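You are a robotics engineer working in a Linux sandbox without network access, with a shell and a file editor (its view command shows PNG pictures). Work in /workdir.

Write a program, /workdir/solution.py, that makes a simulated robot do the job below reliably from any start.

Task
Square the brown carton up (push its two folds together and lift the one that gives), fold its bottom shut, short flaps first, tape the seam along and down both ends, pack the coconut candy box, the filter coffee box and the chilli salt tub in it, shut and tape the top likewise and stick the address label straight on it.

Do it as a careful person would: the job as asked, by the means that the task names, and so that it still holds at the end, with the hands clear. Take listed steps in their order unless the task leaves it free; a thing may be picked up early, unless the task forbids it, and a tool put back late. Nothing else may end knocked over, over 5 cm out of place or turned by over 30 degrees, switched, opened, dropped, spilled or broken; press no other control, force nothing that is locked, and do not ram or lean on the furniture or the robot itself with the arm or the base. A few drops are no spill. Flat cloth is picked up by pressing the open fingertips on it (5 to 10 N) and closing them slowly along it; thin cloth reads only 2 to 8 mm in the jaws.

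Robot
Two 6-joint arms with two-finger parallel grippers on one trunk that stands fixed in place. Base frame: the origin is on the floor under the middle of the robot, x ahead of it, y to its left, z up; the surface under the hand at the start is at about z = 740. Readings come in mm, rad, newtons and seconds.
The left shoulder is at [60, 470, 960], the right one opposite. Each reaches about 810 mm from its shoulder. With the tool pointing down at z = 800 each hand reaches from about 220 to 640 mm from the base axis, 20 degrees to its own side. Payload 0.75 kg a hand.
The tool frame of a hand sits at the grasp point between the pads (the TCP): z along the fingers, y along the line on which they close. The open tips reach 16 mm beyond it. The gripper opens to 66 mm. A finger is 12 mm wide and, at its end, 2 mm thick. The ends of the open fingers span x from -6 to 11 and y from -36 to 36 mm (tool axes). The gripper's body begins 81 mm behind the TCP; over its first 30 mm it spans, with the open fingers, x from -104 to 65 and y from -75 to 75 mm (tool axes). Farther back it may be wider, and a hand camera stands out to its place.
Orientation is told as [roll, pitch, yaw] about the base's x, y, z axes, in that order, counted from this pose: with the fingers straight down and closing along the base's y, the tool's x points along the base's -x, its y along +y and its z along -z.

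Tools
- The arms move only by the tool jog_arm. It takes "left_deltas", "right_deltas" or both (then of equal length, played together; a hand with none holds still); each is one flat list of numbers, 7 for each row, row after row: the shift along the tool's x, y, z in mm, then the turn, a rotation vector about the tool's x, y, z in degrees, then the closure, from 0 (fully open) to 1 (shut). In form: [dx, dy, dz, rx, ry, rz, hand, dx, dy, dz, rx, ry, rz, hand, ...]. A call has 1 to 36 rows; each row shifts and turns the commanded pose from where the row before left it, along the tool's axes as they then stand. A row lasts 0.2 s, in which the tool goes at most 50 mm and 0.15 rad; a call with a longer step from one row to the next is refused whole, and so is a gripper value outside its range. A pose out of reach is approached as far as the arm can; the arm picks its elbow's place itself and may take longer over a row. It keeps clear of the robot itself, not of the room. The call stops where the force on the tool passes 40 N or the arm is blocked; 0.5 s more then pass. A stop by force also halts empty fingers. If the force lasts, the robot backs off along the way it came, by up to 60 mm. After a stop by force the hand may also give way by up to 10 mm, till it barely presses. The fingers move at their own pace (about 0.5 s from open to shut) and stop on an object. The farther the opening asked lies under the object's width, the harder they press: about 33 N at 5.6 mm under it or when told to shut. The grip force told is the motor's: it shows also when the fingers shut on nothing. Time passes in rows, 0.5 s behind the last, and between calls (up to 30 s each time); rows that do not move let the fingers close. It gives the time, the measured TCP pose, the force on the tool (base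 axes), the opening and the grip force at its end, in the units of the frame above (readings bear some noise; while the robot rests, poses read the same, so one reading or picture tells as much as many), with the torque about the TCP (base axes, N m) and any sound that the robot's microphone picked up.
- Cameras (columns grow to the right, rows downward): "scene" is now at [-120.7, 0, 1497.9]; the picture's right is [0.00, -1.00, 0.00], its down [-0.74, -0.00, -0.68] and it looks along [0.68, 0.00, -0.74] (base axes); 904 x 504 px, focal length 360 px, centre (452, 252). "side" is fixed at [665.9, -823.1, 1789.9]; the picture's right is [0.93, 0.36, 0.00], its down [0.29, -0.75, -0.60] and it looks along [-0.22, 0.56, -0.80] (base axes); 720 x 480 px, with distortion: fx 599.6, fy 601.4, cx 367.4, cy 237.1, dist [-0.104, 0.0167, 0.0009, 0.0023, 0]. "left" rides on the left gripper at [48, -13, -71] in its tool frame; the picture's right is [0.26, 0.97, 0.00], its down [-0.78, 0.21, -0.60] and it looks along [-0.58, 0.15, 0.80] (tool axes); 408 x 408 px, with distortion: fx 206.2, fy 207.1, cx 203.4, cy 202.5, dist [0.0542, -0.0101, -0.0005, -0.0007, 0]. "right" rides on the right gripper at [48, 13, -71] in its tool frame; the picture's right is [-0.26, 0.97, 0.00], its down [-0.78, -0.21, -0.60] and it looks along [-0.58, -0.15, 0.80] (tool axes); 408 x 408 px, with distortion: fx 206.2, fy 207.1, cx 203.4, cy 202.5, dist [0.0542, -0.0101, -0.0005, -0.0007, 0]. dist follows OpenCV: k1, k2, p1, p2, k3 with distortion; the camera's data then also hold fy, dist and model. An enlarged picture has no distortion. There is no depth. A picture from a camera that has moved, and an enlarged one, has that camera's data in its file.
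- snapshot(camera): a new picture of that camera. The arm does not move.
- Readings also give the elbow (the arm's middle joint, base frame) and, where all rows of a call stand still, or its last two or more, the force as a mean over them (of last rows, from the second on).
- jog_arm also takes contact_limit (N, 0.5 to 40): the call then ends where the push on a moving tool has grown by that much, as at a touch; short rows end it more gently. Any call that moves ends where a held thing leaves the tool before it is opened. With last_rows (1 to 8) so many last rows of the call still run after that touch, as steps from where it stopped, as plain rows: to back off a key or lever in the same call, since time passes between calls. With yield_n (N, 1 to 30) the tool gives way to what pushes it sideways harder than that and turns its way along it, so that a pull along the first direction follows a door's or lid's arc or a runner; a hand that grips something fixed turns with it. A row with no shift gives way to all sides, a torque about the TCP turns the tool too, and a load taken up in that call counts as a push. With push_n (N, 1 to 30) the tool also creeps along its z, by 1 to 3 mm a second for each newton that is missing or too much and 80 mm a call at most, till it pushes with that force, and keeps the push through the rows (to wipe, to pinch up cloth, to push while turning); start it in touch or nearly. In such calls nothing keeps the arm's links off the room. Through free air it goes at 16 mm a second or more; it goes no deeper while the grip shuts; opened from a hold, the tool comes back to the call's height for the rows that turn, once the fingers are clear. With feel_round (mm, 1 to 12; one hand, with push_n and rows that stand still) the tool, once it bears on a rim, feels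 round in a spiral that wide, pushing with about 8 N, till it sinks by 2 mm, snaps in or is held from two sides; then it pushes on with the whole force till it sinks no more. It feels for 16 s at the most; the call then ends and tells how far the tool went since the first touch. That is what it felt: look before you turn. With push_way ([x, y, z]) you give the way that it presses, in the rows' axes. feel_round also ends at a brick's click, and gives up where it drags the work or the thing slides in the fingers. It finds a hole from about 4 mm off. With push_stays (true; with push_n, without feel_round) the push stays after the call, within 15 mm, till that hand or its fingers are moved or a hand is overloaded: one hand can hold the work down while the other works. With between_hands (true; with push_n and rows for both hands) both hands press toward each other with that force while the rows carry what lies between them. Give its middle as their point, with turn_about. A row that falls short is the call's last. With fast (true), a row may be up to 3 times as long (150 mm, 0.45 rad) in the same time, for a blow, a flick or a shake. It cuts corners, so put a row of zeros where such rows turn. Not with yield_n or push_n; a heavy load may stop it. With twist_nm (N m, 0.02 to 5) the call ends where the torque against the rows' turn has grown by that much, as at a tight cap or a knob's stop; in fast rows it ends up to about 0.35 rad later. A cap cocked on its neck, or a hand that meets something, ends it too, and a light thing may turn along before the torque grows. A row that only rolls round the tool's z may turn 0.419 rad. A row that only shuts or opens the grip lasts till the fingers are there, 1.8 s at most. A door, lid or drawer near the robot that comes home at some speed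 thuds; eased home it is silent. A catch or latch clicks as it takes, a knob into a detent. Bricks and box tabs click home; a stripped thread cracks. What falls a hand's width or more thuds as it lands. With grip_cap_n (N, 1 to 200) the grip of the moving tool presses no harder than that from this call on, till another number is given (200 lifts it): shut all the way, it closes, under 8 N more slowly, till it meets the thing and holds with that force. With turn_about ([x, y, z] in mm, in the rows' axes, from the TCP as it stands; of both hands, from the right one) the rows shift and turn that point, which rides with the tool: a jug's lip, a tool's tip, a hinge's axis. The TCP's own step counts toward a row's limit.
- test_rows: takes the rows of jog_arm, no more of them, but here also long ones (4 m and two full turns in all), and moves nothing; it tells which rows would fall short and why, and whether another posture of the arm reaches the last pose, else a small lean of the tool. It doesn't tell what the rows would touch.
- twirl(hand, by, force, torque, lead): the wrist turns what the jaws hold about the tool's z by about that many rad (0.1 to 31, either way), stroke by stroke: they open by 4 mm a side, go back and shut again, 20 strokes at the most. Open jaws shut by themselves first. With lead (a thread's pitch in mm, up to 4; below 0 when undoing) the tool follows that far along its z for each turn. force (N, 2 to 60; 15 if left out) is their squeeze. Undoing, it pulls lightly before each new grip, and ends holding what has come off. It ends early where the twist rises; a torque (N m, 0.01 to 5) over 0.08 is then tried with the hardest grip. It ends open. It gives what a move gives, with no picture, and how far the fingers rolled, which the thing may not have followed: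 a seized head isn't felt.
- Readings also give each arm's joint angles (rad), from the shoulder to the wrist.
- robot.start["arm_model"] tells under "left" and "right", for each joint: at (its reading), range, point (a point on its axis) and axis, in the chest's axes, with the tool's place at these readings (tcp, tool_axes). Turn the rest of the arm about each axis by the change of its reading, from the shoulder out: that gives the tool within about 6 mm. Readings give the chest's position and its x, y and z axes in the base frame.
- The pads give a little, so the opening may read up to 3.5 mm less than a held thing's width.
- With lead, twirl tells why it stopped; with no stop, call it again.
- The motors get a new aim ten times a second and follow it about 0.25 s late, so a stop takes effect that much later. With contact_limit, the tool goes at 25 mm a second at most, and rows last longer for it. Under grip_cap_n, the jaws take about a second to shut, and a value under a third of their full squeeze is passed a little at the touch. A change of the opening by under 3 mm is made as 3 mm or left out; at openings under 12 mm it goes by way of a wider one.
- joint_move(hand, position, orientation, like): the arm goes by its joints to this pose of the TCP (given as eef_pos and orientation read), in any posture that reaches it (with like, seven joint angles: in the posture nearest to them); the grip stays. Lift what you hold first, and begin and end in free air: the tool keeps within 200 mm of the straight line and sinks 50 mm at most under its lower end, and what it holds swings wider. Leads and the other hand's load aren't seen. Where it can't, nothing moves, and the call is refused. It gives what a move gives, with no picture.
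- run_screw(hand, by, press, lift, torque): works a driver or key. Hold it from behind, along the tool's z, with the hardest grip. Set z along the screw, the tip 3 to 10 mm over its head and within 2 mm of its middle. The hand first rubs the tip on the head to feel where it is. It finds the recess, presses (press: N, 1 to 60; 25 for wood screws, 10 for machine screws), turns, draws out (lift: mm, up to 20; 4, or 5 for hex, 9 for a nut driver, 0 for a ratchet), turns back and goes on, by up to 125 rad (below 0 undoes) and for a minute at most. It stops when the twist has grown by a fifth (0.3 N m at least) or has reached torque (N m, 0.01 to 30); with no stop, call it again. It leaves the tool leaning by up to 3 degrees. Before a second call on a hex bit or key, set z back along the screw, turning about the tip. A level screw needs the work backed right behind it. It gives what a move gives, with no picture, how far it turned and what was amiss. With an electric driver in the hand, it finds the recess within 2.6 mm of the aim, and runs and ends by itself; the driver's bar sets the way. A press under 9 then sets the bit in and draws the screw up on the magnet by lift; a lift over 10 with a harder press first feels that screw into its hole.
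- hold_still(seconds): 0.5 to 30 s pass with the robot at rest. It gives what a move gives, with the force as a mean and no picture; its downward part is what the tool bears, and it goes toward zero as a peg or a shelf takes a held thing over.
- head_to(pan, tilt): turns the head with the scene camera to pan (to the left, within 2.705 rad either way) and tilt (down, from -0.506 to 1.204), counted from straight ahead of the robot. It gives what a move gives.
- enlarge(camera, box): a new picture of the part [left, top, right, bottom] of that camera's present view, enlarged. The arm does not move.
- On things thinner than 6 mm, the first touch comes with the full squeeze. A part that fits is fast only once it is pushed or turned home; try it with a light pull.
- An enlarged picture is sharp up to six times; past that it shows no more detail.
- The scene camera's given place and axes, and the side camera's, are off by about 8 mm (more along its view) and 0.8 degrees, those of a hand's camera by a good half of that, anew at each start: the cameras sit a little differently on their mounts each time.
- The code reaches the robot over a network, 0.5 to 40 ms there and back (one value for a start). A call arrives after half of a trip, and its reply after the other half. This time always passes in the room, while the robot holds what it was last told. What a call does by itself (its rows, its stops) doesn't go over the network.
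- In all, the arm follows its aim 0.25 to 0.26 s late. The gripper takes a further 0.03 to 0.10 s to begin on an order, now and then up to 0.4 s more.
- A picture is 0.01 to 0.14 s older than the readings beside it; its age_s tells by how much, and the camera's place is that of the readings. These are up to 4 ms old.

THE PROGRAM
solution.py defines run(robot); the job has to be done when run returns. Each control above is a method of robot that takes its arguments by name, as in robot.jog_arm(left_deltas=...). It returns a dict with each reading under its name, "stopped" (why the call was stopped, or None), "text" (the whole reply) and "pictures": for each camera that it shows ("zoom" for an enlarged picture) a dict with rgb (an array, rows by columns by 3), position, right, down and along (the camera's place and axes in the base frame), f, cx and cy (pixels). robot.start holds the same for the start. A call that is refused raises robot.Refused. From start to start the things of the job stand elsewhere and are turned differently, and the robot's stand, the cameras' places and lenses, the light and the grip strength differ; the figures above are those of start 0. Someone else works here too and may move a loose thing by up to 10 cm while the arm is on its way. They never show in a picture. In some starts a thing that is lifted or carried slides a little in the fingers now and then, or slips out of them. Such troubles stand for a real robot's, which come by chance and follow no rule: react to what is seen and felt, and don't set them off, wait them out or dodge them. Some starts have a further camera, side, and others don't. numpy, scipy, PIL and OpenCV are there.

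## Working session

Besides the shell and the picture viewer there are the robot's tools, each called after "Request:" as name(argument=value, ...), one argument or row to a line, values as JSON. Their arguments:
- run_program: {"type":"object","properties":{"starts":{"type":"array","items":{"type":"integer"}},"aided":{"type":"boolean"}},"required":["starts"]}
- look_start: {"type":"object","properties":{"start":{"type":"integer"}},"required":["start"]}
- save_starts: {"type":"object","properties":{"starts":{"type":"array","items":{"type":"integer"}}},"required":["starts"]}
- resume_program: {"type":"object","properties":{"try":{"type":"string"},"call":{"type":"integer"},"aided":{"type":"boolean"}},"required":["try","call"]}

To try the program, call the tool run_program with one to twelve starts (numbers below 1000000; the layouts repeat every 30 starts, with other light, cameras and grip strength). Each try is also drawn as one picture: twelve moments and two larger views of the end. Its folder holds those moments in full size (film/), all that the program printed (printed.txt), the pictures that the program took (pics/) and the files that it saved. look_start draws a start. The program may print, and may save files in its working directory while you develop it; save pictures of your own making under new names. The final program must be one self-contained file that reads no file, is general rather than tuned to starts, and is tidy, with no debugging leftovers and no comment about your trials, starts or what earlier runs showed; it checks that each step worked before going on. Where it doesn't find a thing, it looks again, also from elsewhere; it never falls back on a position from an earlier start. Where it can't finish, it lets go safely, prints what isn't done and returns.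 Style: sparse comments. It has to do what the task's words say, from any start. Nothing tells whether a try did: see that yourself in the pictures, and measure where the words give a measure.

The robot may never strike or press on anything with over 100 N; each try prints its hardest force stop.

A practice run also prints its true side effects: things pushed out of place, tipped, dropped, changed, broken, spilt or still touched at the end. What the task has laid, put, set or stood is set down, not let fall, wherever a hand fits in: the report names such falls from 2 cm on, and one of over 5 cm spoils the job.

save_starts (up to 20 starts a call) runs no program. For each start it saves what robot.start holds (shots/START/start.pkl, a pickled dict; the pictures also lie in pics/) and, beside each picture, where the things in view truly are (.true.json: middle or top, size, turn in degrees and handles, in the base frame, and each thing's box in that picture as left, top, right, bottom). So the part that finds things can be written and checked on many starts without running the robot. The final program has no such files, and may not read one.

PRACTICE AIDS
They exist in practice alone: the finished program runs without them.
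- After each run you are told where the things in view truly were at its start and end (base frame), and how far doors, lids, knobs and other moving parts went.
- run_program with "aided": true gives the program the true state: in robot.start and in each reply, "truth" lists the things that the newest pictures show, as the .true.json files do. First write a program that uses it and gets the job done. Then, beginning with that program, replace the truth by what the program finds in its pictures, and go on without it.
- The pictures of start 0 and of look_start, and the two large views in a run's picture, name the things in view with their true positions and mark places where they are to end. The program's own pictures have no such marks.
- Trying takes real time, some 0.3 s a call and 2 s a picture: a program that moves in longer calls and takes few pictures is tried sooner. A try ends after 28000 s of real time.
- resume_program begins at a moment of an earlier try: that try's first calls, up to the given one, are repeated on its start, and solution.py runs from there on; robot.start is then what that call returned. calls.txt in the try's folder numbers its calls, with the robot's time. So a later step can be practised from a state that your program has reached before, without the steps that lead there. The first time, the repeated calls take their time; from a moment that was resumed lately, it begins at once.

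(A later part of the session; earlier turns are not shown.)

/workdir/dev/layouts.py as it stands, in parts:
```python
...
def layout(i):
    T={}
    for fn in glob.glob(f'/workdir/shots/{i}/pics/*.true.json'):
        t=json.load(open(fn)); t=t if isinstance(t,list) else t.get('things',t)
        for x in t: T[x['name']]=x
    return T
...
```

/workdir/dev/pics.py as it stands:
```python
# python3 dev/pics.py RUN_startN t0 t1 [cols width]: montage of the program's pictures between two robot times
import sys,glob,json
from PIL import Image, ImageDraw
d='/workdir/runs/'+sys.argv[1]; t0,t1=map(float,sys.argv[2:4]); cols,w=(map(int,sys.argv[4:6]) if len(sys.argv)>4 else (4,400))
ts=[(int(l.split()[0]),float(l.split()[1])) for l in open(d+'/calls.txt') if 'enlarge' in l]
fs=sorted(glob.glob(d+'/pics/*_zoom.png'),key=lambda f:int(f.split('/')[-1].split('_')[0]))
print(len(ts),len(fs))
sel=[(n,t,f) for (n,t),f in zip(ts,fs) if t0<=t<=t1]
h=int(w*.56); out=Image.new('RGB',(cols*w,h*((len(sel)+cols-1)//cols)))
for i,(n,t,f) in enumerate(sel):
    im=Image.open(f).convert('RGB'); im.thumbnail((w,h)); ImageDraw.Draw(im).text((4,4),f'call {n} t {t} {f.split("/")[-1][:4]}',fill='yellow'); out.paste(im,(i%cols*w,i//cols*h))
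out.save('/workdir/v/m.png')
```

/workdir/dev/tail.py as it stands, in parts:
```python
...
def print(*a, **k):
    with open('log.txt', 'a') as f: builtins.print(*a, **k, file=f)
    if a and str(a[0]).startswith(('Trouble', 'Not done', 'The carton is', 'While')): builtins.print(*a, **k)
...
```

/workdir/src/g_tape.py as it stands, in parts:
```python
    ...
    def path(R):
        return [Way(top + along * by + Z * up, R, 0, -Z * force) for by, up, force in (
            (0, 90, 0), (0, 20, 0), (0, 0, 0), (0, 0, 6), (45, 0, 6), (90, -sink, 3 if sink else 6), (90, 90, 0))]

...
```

View /workdir/v/ends.png

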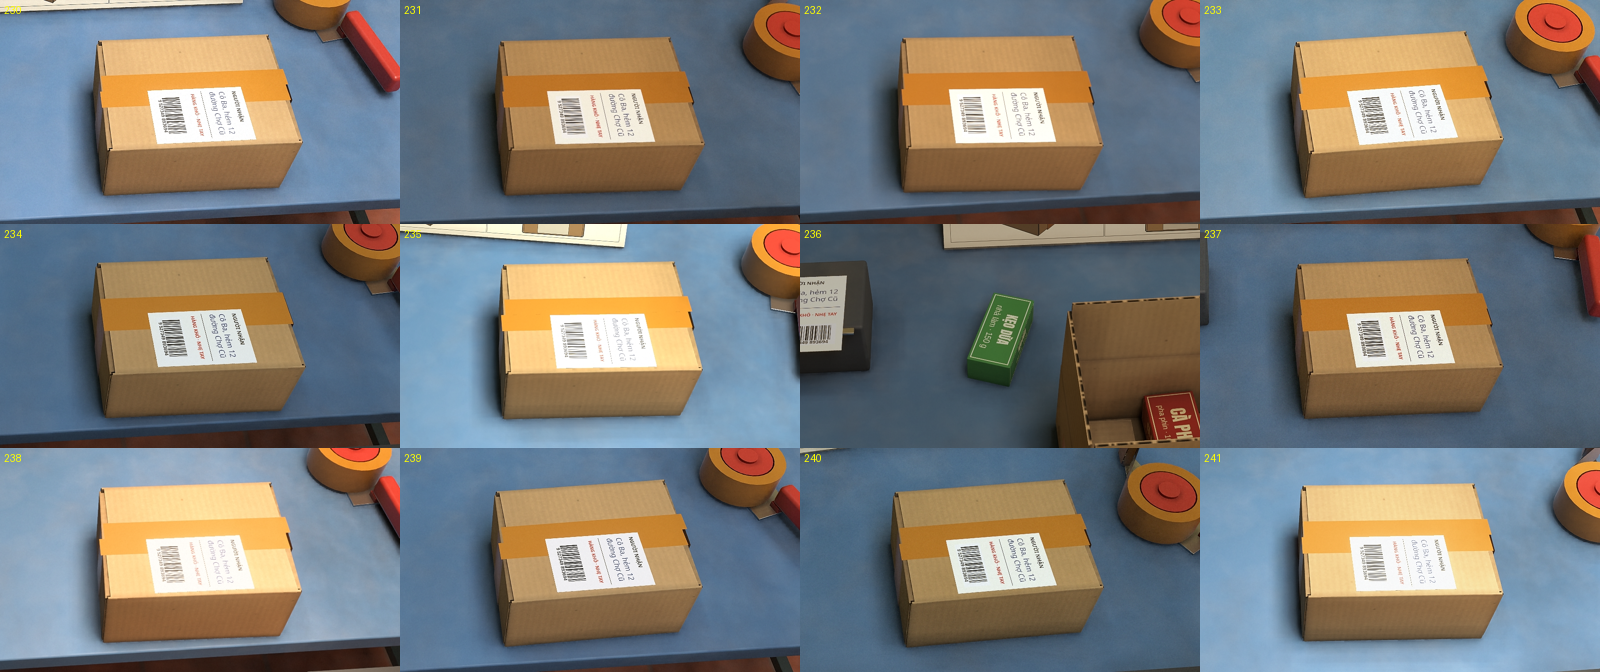

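View /workdir/v/wallsL.png

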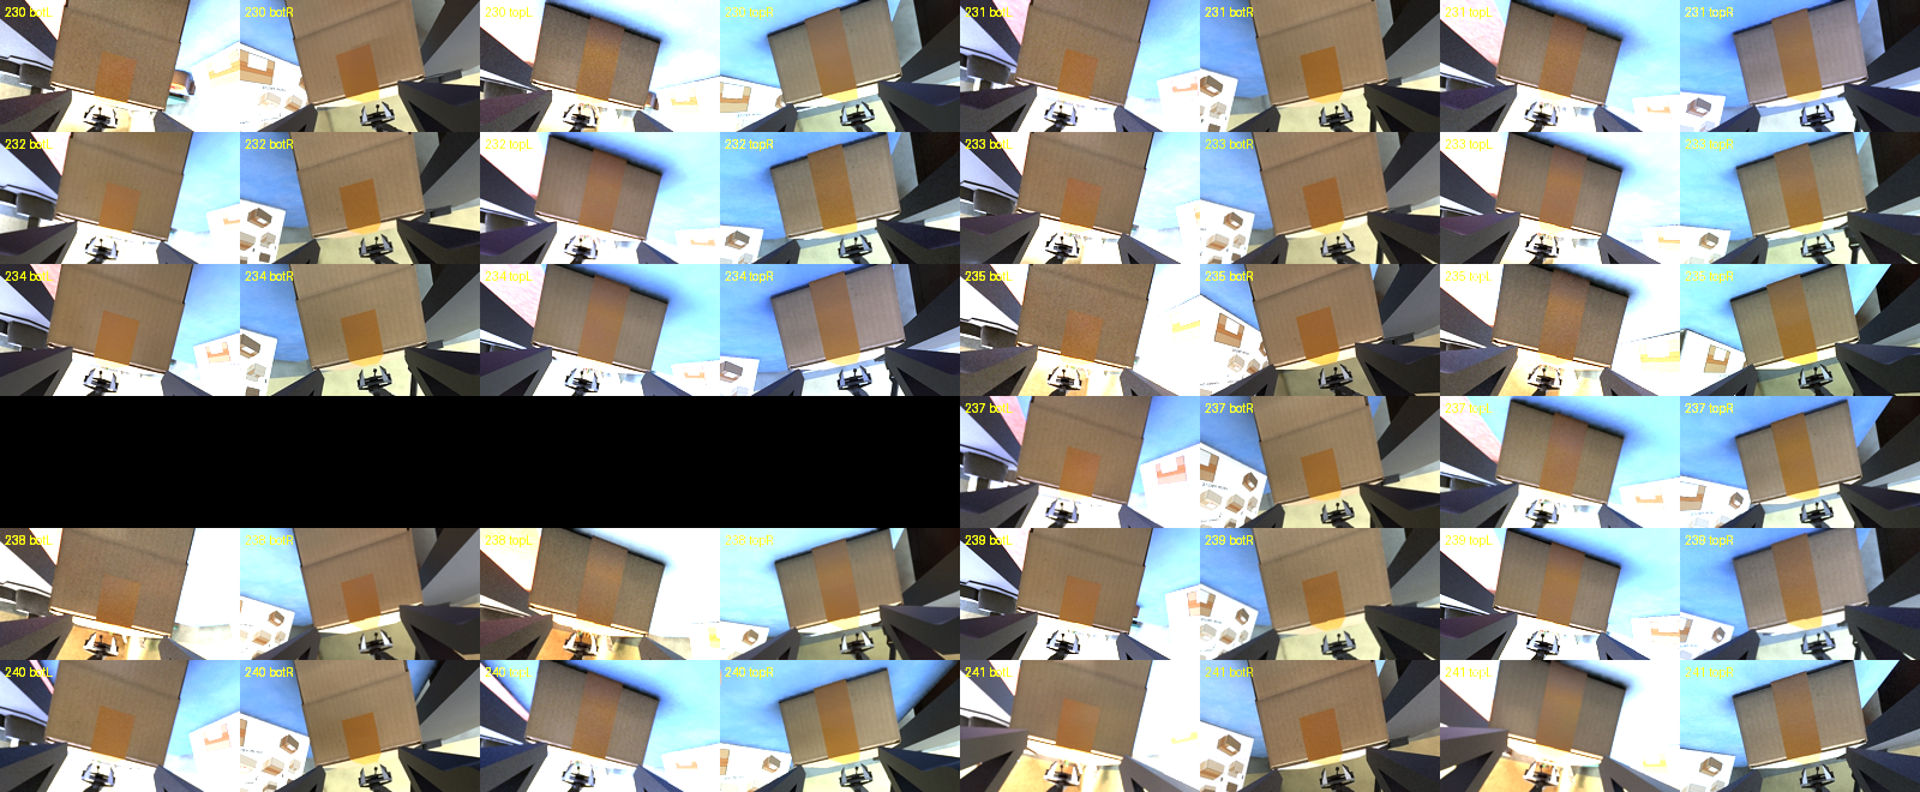

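View /workdir/v/m.png

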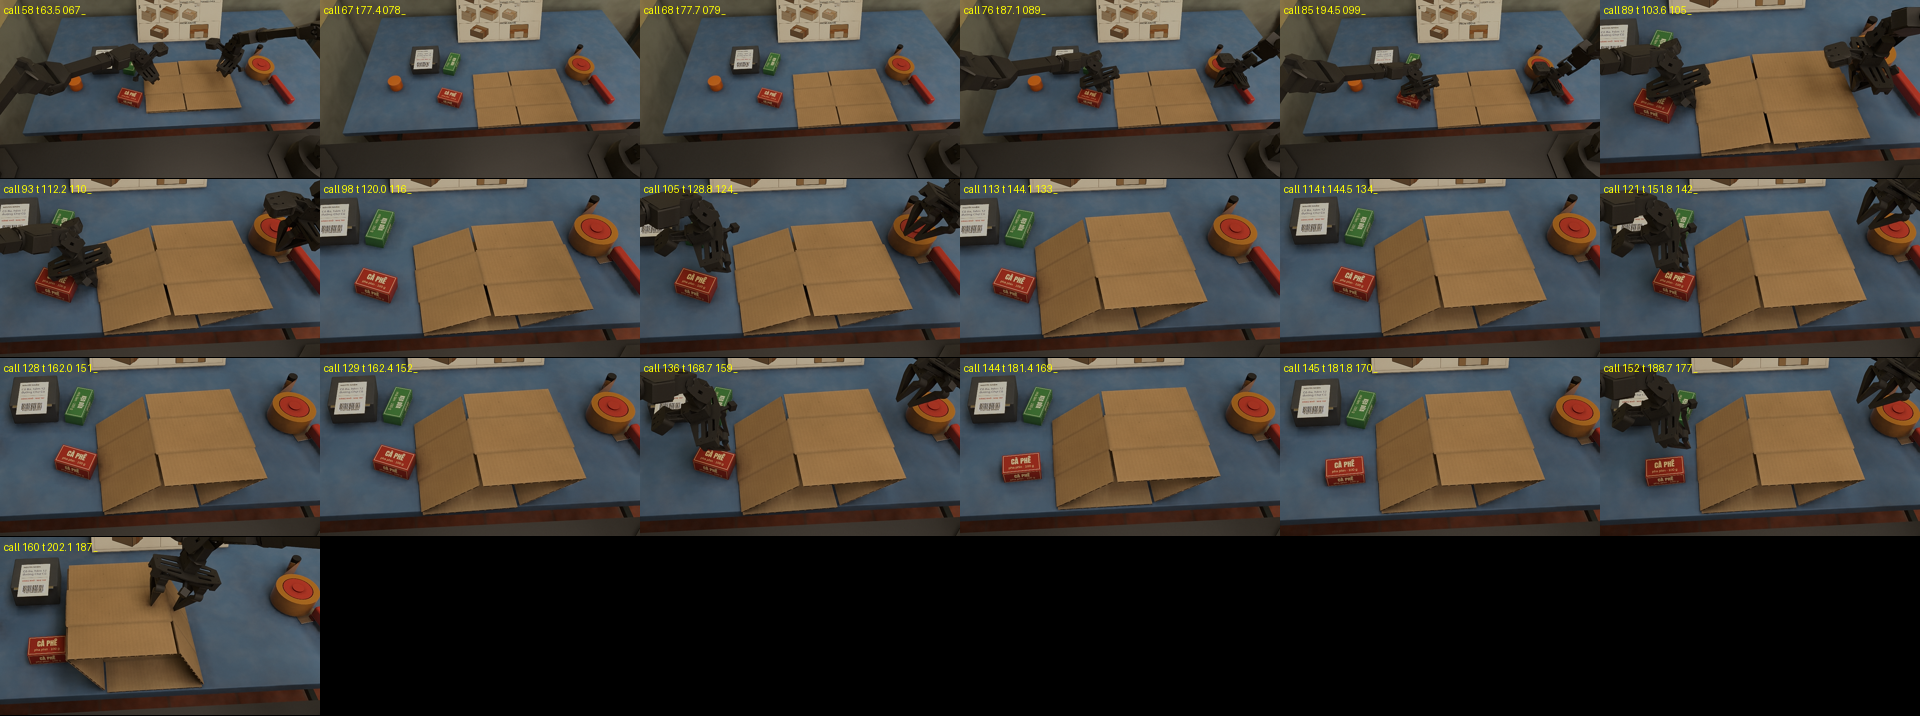

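```bash
cd /workdir; python3 dev/pics.py 118_start236 200 470 7 270; sed -n 112,170p src/d_start.py; sed -n 213,262p src/e_erect.py;  grep -n "def hand_points" -A22 src/*.py; grep -n "def clearance" -A12 src/*.py
```

```text
127 127
class Job:
    """What is known of the things, and how often the present step has been tried."""

    def __init__(self, rig):
        self.rig, self.left, self.right = rig, rig.left, rig.right
        self.edge = self.work = self.lying = self.box = self.flaps = self.label = None
        self.gun = self.gun_home = self.gun_left = self.carried = None
        self.goods, self.packed, self.sightings, self.touches = {}, [], [], []
        self.errors = np.zeros(len(EXPECTED_ERROR))
        self.folded, self.taped, self.tries = False, False, 0


def obstacles(job, but=None, carton=True):
    """Blocks to keep clear of: goods, the label and its feeder, the tape gun and the standing carton."""
    gun, label = job.gun_home, job.label
    blocks = [(pose, vec(*good[2:5]) / 2) for good, pose in job.goods.items() if good != but]
    blocks += [(label, vec(58, 39, 4)), (Pose(label.at(26, 0, -35), label.R), vec(61, 62, 38)),
               (Pose(gun.at(0, -25, 0), gun.R), vec(155, 22, 18))]
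    blocks += [(Pose(gun.at(*HUB), Rz(a)), vec(54, 22, 26)) for a in (0, 45, 90, 135)]
    return blocks + [(job.box, vec(88, 118, 135))] * bool(carton and job.box)


def see_flat(job):
    x, y, yaw = search(job.rig, find_flat)
    job.lying = vec(x, y, yaw, 2, 0)
    return Pose(vec(x, y, TABLE), Rz(yaw))


def see_label(job):
    near = job.label and job.label.P
    job.label = search(job.rig, lambda sight: find_label(sight, LABEL_HEIGHT, lambda p: p[1] > -50), near)
    return job.label


def see_goods(job):
    """Look for the goods that are not packed yet."""
    carton = job.box.place(carton_shape(90, STRAIGHT, SHUT)) if job.box else lying_shape(*job.lying)
    ignored = [*carton, job.gun_home.place(np.vstack([GUN_HANDLE, GUN_ROLL]))]
    known = {good.name: pose.P for good, pose in job.goods.items()}
    job.goods = dict(search(job.rig, lambda sight: find_good(sight, good, ignored), known.get(good.name))
                     for good in GOODS if all(good.name != other.name for other in job.packed))


def survey(job):
    rig = job.rig
    calibrate(job)
    job.edge = search(rig, find_table_edge)
    job.work = vec(np.clip(job.edge + 90, 365, 410), WORK_Y, TABLE)
    job.gun_home = job.gun_left = search(rig, find_gun)
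    see_flat(job)
    see_label(job)
    see_goods(job)
    compare(job); print('edge', job.edge)  # DEV

def at_ends(pose, reach, dip, roll, gap=58):
    """Both hands before the end walls; roll turns them about the carton's length."""
    return tuple(Way(pose.at(0, s * reach, 0), pose.R @ Ry(roll) @ aimed(-90 * s, dip), gap) for s in (1, -1))


def squeezing(pair, force):
    towards = unit(pair[1].P - pair[0].P) * force
    return pair[0].pushing(towards), pair[1].pushing(-towards)


def at_wall(pose, s, reach, side, lean):
    """A hand before the left (s 1) or right end wall; with side 1 or -1, a finger reaches round the far or near corner."""
    R = min((aimed(-s * lean[0], lean[1]) @ Rz(roll) for roll in range(-66, 67, 2)), key=lambda R: abs(R[1, 1] + .34 * side))
    P = vec(side * (83 - 33 * abs(R[0, 1])), s * reach, 0) + abs(side) * vec(0, -11 * s, 20)
    return Way(pose.at(*P), pose.R @ R, OPEN)


def slide(job, upper, goal, yaw=0):
    """Slide the standing carton between both hands; once it is upright, they take it by two corners.

    If the left hand can't reach the far corner, the carton is only straightened and moved along its length.
    """
    rig, box = job.rig, job.box
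    shift = (goal - box.P) * vec(1, 1, 0)
    side = 0 if box.P[2] == INVERTED else 1 if shift[0] < -8 else -1
    approach, carry = [(0, 170, 80), (0, 145, 5, 14), (0, 112, 0, 14)], [(0, 112, 8), (.5, 112, 8), (1, 112, 8)]
    release = [(1, 112, -3, 8), (1, 140, -2, 14), (1, 170, 70, 14)]

    def hand(arm, lean, u, reach, up, slack=0, lead=ZERO):
        R = Rz(box.yaw + (yaw - box.yaw) * u)
        return at_wall(Pose(box.P + shift * u + lead + R @ vec(side * slack, 0, up), R), arm.outward[1], reach, side, lean)

    def worth(arm, lean):
        ways = [hand(arm, lean, *stage) for stage in approach + carry + release]
        room = clearance(np.vstack([hand_points(way) for way in ways]), obstacles(job, carton=False) + [TRUNK])
        return min(arm.best_posture(ways)[0], .15), min(room, 12)

    def held(*stage):
        return [hand(arm, lean, *stage) for arm, lean in zip(rig.arms, leans)]

    def best_leans():
        options = (90 + 20 * side, 55 if side else 5), (90, 45), (75, 45), (75, 30), (60, 35)
        return [max(options, key=lambda lean: worth(arm, lean)) for arm in rig.arms]

    leans = best_leans()
    if side == 1 and worth(job.left, leans[0])[0] < .06:
        side, shift = -1, shift * Y
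        leans = best_leans()
    print('leans', leans, [vec(*worth(*o)).round(2) for o in zip(rig.arms, leans)])  # DEV
src/c_vision.py:89:def hand_points(way):
src/c_vision.py-90-    fingers = [cuboid((back, front), vec(-1, 1) * (way.gap / 2 + thick), (z,)) for back, front, thick, z in FINGER_SECTIONS]
src/c_vision.py-91-    return Pose(way.P - way.R @ TIP, way.R).place(np.vstack([*fingers, HAND_BODY]))
src/c_vision.py-92-
src/c_vision.py-93-
src/c_vision.py-94-def clearance(points, blocks):
src/c_vision.py-95-    """How near the points come to the blocks (pose, half sizes)."""
src/c_vision.py-96-    beyond = [np.abs((points - pose.P) @ pose.R) - half for pose, half in blocks]
src/c_vision.py-97-    return min((np.linalg.norm(np.maximum(d, 0), axis=1) + np.minimum(d.max(1), 0)).min() for d in beyond)
src/c_vision.py-98-
src/c_vision.py-99-
src/c_vision.py-100-def finger_shape(side, gap, length=1., margin=0.):
src/c_vision.py-101-    tip = cuboid((-margin, 6 + margin), (-margin, 1 + margin), (16 + margin,))
src/c_vision.py-102-    root = cuboid((-9 - margin, 14 + margin), (-margin, 9.5 + margin), (-8,))
src/c_vision.py-103-    return (np.vstack([tip, tip + (root - tip) * length]) + Y * gap / 2) * vec(1, side, 1)
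src/c_vision.py-104-
src/c_vision.py-105-
src/c_vision.py-106-# ---------------------------------------------------------------- vision
src/c_vision.py-107-
src/c_vision.py-108-def find_table_colour(rgb):
src/c_vision.py-109-    """The table is the bluest thing in view."""
src/c_vision.py-110-    logs = np.log(cv2.GaussianBlur(rgb.astype(np.float32), (0, 0), 1.5) + 4).reshape(-1, 3)
src/c_vision.py-111-    logs = logs[logs[:, 2] > np.percentile(logs[:, 2], 80) - .6]
src/c_vision.py:94:def clearance(points, blocks):
src/c_vision.py-95-    """How near the points come to the blocks (pose, half sizes)."""
src/c_vision.py-96-    beyond = [np.abs((points - pose.P) @ pose.R) - half for pose, half in blocks]
src/c_vision.py-97-    return min((np.linalg.norm(np.maximum(d, 0), axis=1) + np.minimum(d.max(1), 0)).min() for d in beyond)
src/c_vision.py-98-
src/c_vision.py-99-
src/c_vision.py-100-def finger_shape(side, gap, length=1., margin=0.):
src/c_vision.py-101-    tip = cuboid((-margin, 6 + margin), (-margin, 1 + margin), (16 + margin,))
src/c_vision.py-102-    root = cuboid((-9 - margin, 14 + margin), (-margin, 9.5 + margin), (-8,))
src/c_vision.py-103-    return (np.vstack([tip, tip + (root - tip) * length]) + Y * gap / 2) * vec(1, side, 1)
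src/c_vision.py-104-
src/c_vision.py-105-
src/c_vision.py-106-# ---------------------------------------------------------------- vision
```

View /workdir/v/m.png

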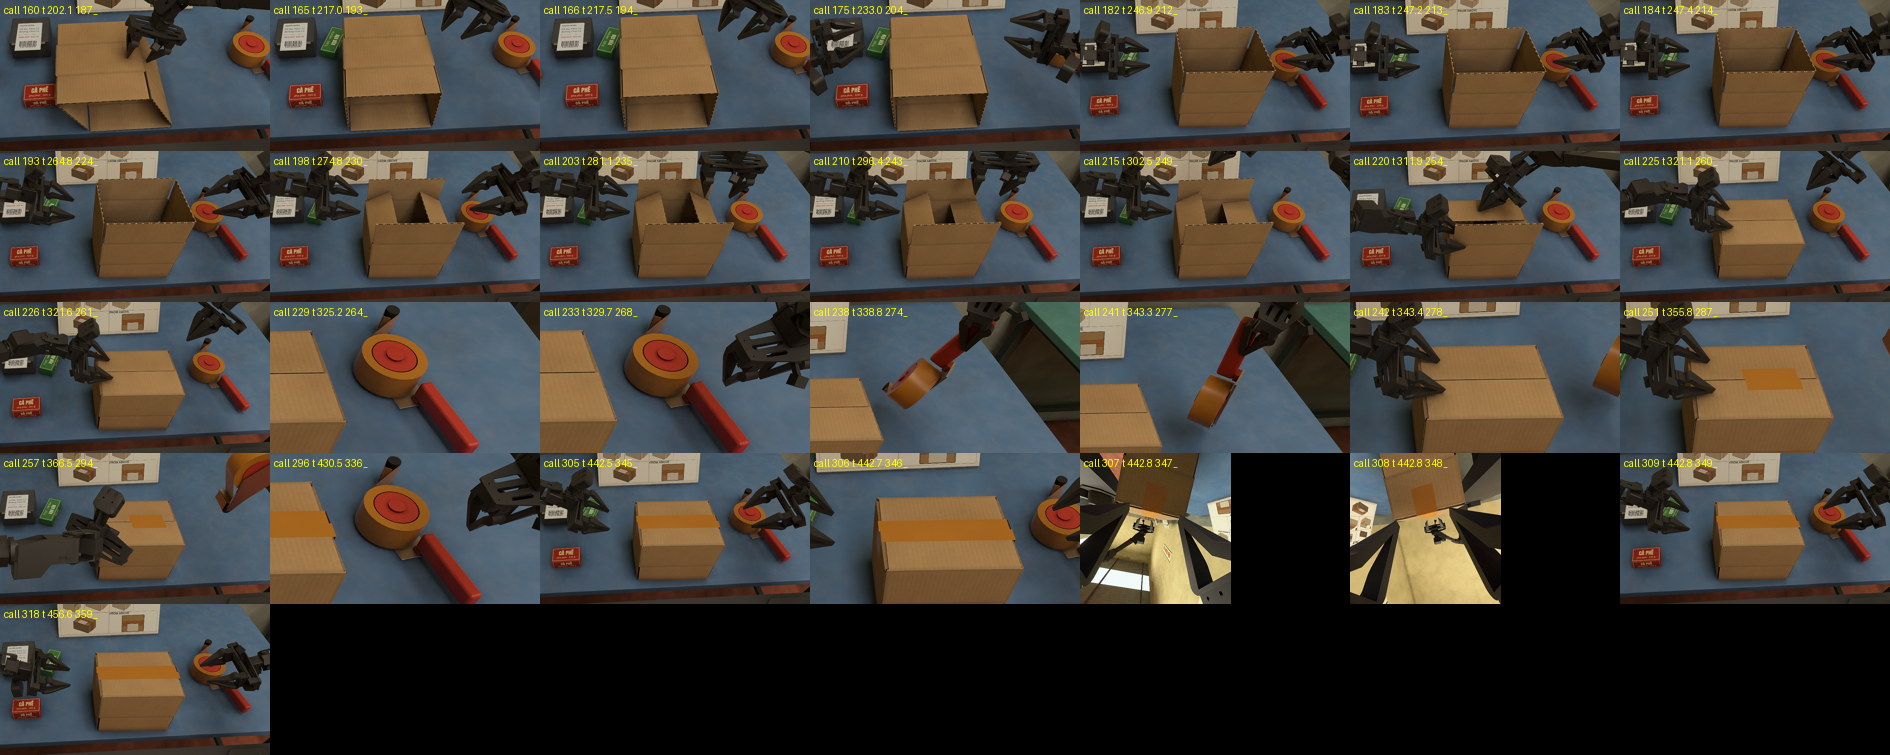

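```bash
cd /workdir && python3 dev/pics.py 118_start236 456 560 7 270; awk '$2>440 && $2<500' runs/118_start236/calls.txt | awk '{printf "%s %s %s; ", $1,$2,substr($4,1,3)}'; grep -n "def turn_over" -B22 -A40 src/g_tape.py; cat dev/dry.py | head -90
```

```text
127 127
302 440.3 joi; 303 441.5 jog; 304 442.5 jog; 305 442.5 enl; 306 442.7 enl; 307 442.8 enl; 308 442.8 enl; 309 442.8 enl; 310 444.6 joi; 311 447.2 joi; 312 448.9 joi; 313 449.7 jog; 314 451.1 joi; 315 453.9 joi; 316 455.4 joi; 317 456.6 jog; 318 456.6 enl; 319 458.0 jog; 320 459.9 jog; 321 461.0 jog; 322 468.8 jog; 323 471.0 jog; 324 472.9 jog; 325 474.1 jog; 326 474.1 enl; 327 476.5 jog; 328 478.1 joi; 329 480.2 jog; 330 481.4 joi; 331 481.4 enl; 332 481.7 enl; 333 481.7 enl; 334 481.9 enl; 335 482.0 enl; 336 485.9 joi; 337 487.6 joi; 338 488.3 jog; 339 489.6 jog; 340 489.7 enl; 341 491.2 jog; 342 491.9 jog; 343 494.3 jog; 344 494.3 enl; 345 497.7 jog; 360-    return [turning(job, start, *stage) for stage in stages]
361-
362-
363-def clear_of_feeder(job):
364-    """Where the carton is, after sliding it if the left hand's camera would pass too near the label feeder."""
365-    def rooms(start):
366-        return [clearance(np.vstack([hand_points(way) for way in ways]), obstacles(job, carton=False))
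367-                for ways in zip(*half_turn(job, start))]
368-
369-    def worth(start):
370-        left, right = rooms(start)
371-        return min(left, 22) + min(right, 4) - norm(start.P - job.work) / 8 - abs(start.yaw) / 4
372-
373-    box = centred(job, SHUT)
374-    print('turn rooms', np.round(rooms(box)))  # DEV
375-    if rooms(box)[0] > 10:
376-        return box
377-    best = max((Pose(job.work + vec(x, y, 0), Rz(yaw)) for x in (0, -15) for y in (0, -15, -30) for yaw in (0, 4, 8)), key=worth)
378-    print('better', best.P, best.yaw, np.round(rooms(best)))  # DEV
379-    return slide(job, SHUT, best.P, best.yaw) if rooms(best)[0] > rooms(box)[0] + 4 else box
380-
381-
382:def turn_over(job):
383-    """Squeeze the end walls at the carton's balance and roll it upright."""
384-    rig, start = job.rig, clear_of_feeder(job)
385-    path = half_turn(job, start)
386-
387-    def landing(up, dip=30, reach=112):
388-        return turning(job, start, 1, UPRIGHT + BALANCE + up, dip, reach)
389-
390-    rig.enter(path + [landing(0), landing(70, 30, 190)])
391-    unmoved(job, SHUT)
392-    rig.both(*path[1:3])
393-    rig.both(path[3], squeezing(path[3], 16), step=10, hold=1)
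394-    print('squeeze', lags(job), truth_box(job))  # DEV
395-    rig.both(squeezing(path[4], 16), step=10)
396-    print('lifted', lags(job), truth_box(job))  # DEV
397-    rig.both(*[squeezing(pair, 16) for pair in path[5:]], step=20, turn=.1)
398-    print('rolled', lags(job), truth_box(job))  # DEV
399-    rig.both(*[squeezing(landing(up, dip), 16) for up, dip in ((32, 13), (12, 23), (-4, 30))], step=12, hold=1)
400-    print('down', lags(job), truth_box(job))  # DEV
401-    rig.both(landing(-2), landing(2, 30, 125), step=8)
402-    rig.both(landing(70, 30, 190))
403-    job.box, job.folded = Pose(vec(*job.work[:2], UPRIGHT), np.eye(3)), False
404-    see_box(job, STRAIGHT)
"""Kinematic dry run: python3 dev/dry.py [layouts]"""
import sys, pickle, inspect, glob, math
sys.path.insert(0,'/workdir/dev')
from layouts import layout
src=''.join(open(f).read() for f in sorted(glob.glob('/workdir/src/[a-z]_*.py')))
exec('\n'.join(l if not l.endswith('# DEV') else '' for l in src.split('\n')))
GUNS=pickle.load(open('/workdir/dev/guns.pkl','rb'))
EDGES=pickle.load(open('/workdir/dev/edges.pkl','rb'))
W=type('W',(),{})()
def where():
    return [f.function for f in inspect.stack(0)[2:] if f.function not in ('go','play','both','shift','grip','<listcomp>','enter','jump','park','row','_row','fake_call','call','<dictcomp>')][0]
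class Dummy:
    def share(s,*a): return 1
def fake_call(rig,tool,**k):
    for a in rig.arms:
        if tool=='jog_arm' and a.side+'_deltas' in k:
            a.motors=a.plan.copy(); a.gap=a.goal.gap
            if a.gap==0:
                names=[f.function for f in inspect.stack(0)]
                if a.side=='right' and ('take_gun' in names or W.job.gun): a.gap=22
                if 'pick' in names or 'put_in' in names or 'hand_over' in names: a.gap=W.good.width-1.5
    return {'text':'','stopped':None}
Rig.call=fake_call
Rig.look=lambda *a,**k: Dummy(); Arm.look=lambda *a: Dummy(); Rig.face=lambda *a: 0
def note(kind,val):
    key=(W.step,W.at,kind); W.notes[key]=min(val,W.notes.get(key,1e9))
def check(arm,q,jump=False):
    job=W.job; p,R=chain(arm.side,q)[:2]
    pts=hand_points(Way(p+R@TIP,R,arm.goal.gap))
    blocks=[(pose,vec(*g[2:5])/2) for g,pose in job.goods.items() if not (W.at in('pick','put_in','hand_over','carrying','drag') and g==W.good or W.at=='drag' or g in job.packed)]
    ob=obstacles(job)[len(job.goods):]
    if W.at!='take_label': blocks+=ob[:2]
    if not job.gun and W.at not in('take_gun','put_gun_back'): blocks+=ob[2:7]
    if blocks: note(arm.side[0]+'-things',clearance(pts,blocks))
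    note(arm.side[0]+'-table',pts[16:,2].min()-TABLE)
    if jump and job.box: note(arm.side[0]+'-jumpbox',clearance(pts,[(Pose(job.box.P+Z*(0 if job.box.P[2]==INVERTED or not job.folded else -40),job.box.R),vec(84,114,W.top if job.box.P[2]==INVERTED or not job.folded else 94))]))
    note(arm.side[0]+'-room',100*min((q-LOW).min(),(HIGH-q).min()))
def _row(arm,way):
    q=arm.joints(way,arm.plan); note(arm.side[0]+'-swing',100*(.5-np.abs(q-arm.plan).max())); arm.plan,arm.goal=q,way; check(arm,q); return [0]*7
Arm.row=_row
_play=Rig.play
def play(rig,*a,**k):
    W.at=where(); return _play(rig,*a,**k)
Rig.play=play
def jump(arm,q):
    W.at=where()+'/jump'; W.top=54 if W.job.folded else 131
    for u in np.linspace(0,1,12)[1:]: check(arm,arm.plan+(q-arm.plan)*u,True)
    arm.plan=q; arm.motors=q.copy(); arm.goal=arm.way_at(q)
Arm.jump=jump
Rig.settle=lambda *a, **k: 0
def resync(arm): arm.plan,arm.goal=arm.motors,arm.now
Arm.resync=resync
def touch_table(job): job.touches=[1]
def jitter(mm,deg): return vec(*W.rng.uniform(-mm,mm,2),0),Rz(W.rng.uniform(-deg,deg))
def see_flat(job):
    if where()=='make_room':
        W.n+=1
        if W.n==3:
            d,R=jitter(7,3); W.flat=Pose(roomiest_place(job)+d,R)
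    job.lying=vec(*W.flat.P[:2],W.flat.yaw,2,0); return W.flat
def see_lying(job,corners,free=0):
    c={(2,8,15):12,(2,20,35,50):22,(40,70,90,112):112,(25,45,75,90,105):91}.get(corners,corners[0])
    job.lying[3]=c; return W.flat,c
def see_box(job,*folds,corner=90):
    job.flaps=folds[-1]
    if W.seen!=(W.step,where()) and where() not in('unmoved','put_in','slide'):
        d,R=jitter(*W.spread); job.box=Pose(vec(*job.work[:2],job.box.P[2])+d,R)
    W.seen=(W.step,where()); return job.box
def see_label(job): return job.label
def see_goods(job): job.goods={g:p for g,p in job.goods.items() if g not in job.packed}
def search(rig,find,near=None,height=0): return W.job.gun_home
def find_held_gun(*a): return vec(W.rng.uniform(12,24),W.rng.uniform(-5,5),-3)
def seam_is_bare(job): return where()=='tape'
def bare_spots(*a): return []
def fit_good(sight,good,*a): W.good=good; return W.job.goods[good],1
_pick=pick
def pick(job,arm,grasp,*a): W.good=grasp.good; W.plan.append(arm.side[0]+grasp.good.colour); _pick(job,arm,grasp,*a)
_drag=drag
def drag(job,good):
    W.plan.append('drag'+good.colour); W.good=good; _drag(job,good); job.goods[good]=Pose(vec(*job.left.goal.P[:2],job.goods[good].P[2]),job.goods[good].R)
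_li=look_inside
def look_inside(job,good):
    try: _li(job,good)
    except AttributeError: pass
    job.packed.append(good); job.carried=None
def find_held_label(*a): return vec(0,0,0,30)
def check_label(job): pass
def dry(i,seed=0,spread=(14,7),steps=None):
    T=layout(i); W.rng=np.random.default_rng(seed*100+i); W.notes={}; W.n=0; W.seen=0; W.spread=spread; W.plan=[]; W.packed={}
    rig=Rig.__new__(Rig); rig.arms=[]
```

View /workdir/v/m.png

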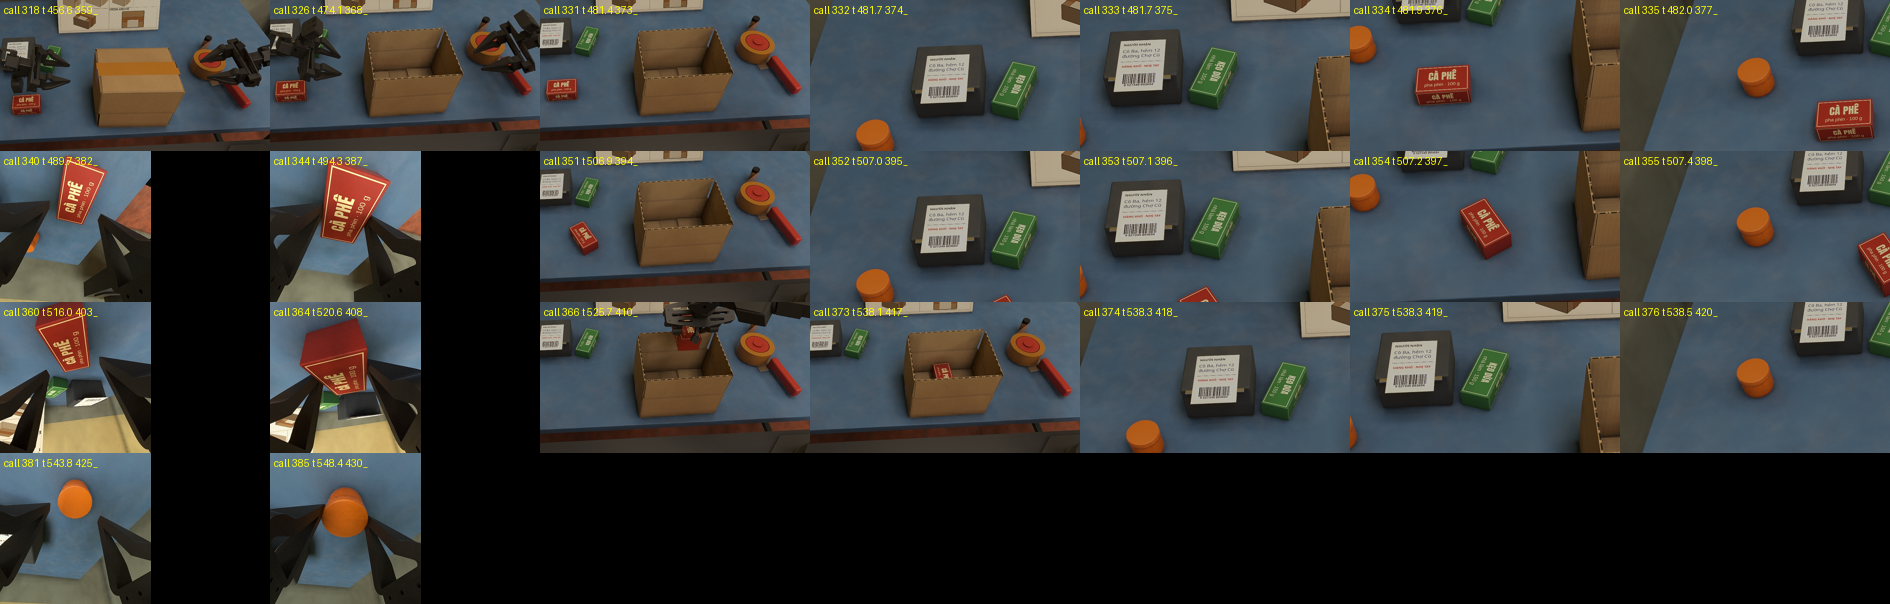

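```bash
cd /workdir && python3 dev/pics.py 118_start236 560 605 7 270; awk '$2>572 && $2<612' runs/118_start236/calls.txt | awk '{printf "%s %s %s; ", $1,$2,substr($4,1,3)}'; echo; cat dev/layouts.py; sed -n 90,130p dev/dry.py; cat dev/dry2.py; ls -d runs/*_start{26,56,86,116,146,176,206} 2>/dev/null; python3 -c "
import sys; sys.path.insert(0,'dev')
from layouts import layout
for k,v in layout(26).items(): print(k,v['centre'],v['yaw']) if 'flap' not in k and 'wall' not in k else 0"
```

```text
127 127
402 572.1 jog; 403 574.5 jog; 404 574.5 enl; 405 580.5 jog; 406 580.5 enl; 407 582.9 jog; 408 584.6 jog; 409 585.9 jog; 410 588.9 jog; 411 590.8 jog; 412 592.4 joi; 413 592.4 enl; 414 592.6 enl; 415 592.7 enl; 416 594.6 joi; 417 596.7 joi; 418 598.0 jog; 419 602.7 jog; 420 604.9 jog; 421 606.6 joi; 422 606.6 enl; 423 606.8 enl; 424 606.9 enl; 425 607.0 enl; 426 607.2 enl; 427 607.3 enl; 428 607.5 enl; 429 607.6 enl; 430 607.7 enl; 431 607.9 enl; 432 608.0 enl; 433 608.1 enl; 434 608.3 enl; 435 608.5 enl; 436 608.5 enl; 437 608.7 enl; 438 608.9 enl; 439 609.0 enl; 440 609.1 enl; 441 609.3 enl; 442 609.4 enl; 443 609.5 enl; 444 609.7 enl; 445 609.8 enl; 
import json,glob
def layout(i):
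    T={}
    for fn in glob.glob(f'/workdir/shots/{i}/pics/*.true.json'):
        t=json.load(open(fn)); t=t if isinstance(t,list) else t.get('things',t)
        for x in t: T[x['name']]=x
    return T
if __name__=='__main__':
    for i in range(30):
        T=layout(i)
        print(i,*[f"{n.split()[1][:4]} {T[n]['centre'][0]:.0f},{T[n]['centre'][1]:.0f},{T[n]['yaw']:.0f}" if n in T else '-' for n in ('red tape gun','coconut candy box','filter coffee box','chilli salt tub','address label')],sep=' | ')
    rig=Rig.__new__(Rig); rig.arms=[]
    for side in('left','right'):
        a=Arm.__new__(Arm); a.rig,a.side,a.zero,a.mount,a.point,a.load,a.gap=rig,side,np.zeros(6),ZERO,TIP,(ZERO,ZERO),OPEN
        a.outward=Y if side=='left' else -Y; a.goal=Way(gap=OPEN); a.held=None; a.motors=np.r_[PARKED,RESTING]; a.resync(); rig.arms.append(a)
    rig.left,rig.right=rig.arms; rig.wide=Dummy(); rig.wide.origin=vec(-120,0,1498)
    job=W.job=Job(rig); c=T['brown carton inside']; yaw=c['yaw']+90
    W.flat=Pose(vec(*c.get('top',c.get('centre'))[:2],TABLE)+Rz(yaw)@X*45,Rz(yaw))
    job.edge=EDGES.get(i,255); job.work=vec(np.clip(job.edge+90,365,410),WORK_Y,TABLE)
    g=GUNS[i]; job.gun_home=job.gun_left=Pose(vec(g[0],g[1],GUN_HEIGHT),Rz(g[2]))
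    job.goods={g:Pose(vec(*T[g.name]['centre']),Rz(T[g.name]['yaw'])) for g in GOODS}
    l=T['address label']; job.label=Pose(vec(*l['centre']),Rz(l['yaw']+90))
    out=[]
    for n,(name,step,_) in enumerate(STEPS[1:],1):
        W.step=f'{n}{step.__name__}'
        try: step(job)
        except Failed as e:
            out.append(f'FAIL {W.step} {[f.function for f in inspect.trace()][1:3]} {str(e)[:70]}')
            job.gun=None
            for a in rig.arms: a.point=TIP; a.motors=np.r_[PARKED,RESTING]; a.resync()
            if n<=2: job.box=Pose(vec(*job.work[:2],INVERTED),np.eye(3))
            if n==5: job.box,job.folded=Pose(vec(*job.work[:2],UPRIGHT),np.eye(3)),False
            if n==6: job.goods={}
    lim={'things':3,'table':3,'jumpbox':8,'room':4,'swing':20}
    out+=[f'{s}.{a}.{k}={v:.0f}' for (s,a,k),v in W.notes.items() if v<lim[k[2:]]]
    return out
if __name__=='__main__':
    for i in [int(a) for a in sys.argv[1:]] or range(30):
        print(i,*dry(i),W.plan,sep=' | ',flush=True)
import sys; sys.path.insert(0,'/workdir/dev')
from dry import *
a,b=int(sys.argv[1]),int(sys.argv[2])
for i in range(a,b):
    worst={}
    for seed in range(3):
        for o in dry(i,seed):
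            if o.startswith('FAIL'): worst[o]=0
            else:
                k,v=o.split('='); worst[k]=min(int(v),worst.get(k,99))
    print(i,*[f'{k}={v}' for k,v in worst.items() if 'room' not in k and 'swing' not in k],sep=' ',flush=True)
runs/068_start26
runs/071_start26
runs/072_start26
runs/073_start26
runs/086_start26
runs/092_start146
runs/093_start26
runs/098_start176
runs/106_start26
runs/111_start26
runs/112_start206
coconut candy box [573.0, 41.0, 757.0] 162.0Traceback (most recent call last):
  File "<string>", line 4, in <module>
    for k,v in layout(26).items(): print(k,v['centre'],v['yaw']) if 'flap' not in k and 'wall' not in k else 0
                                           ~^^^^^^^^^^
KeyError: 'centre'
```

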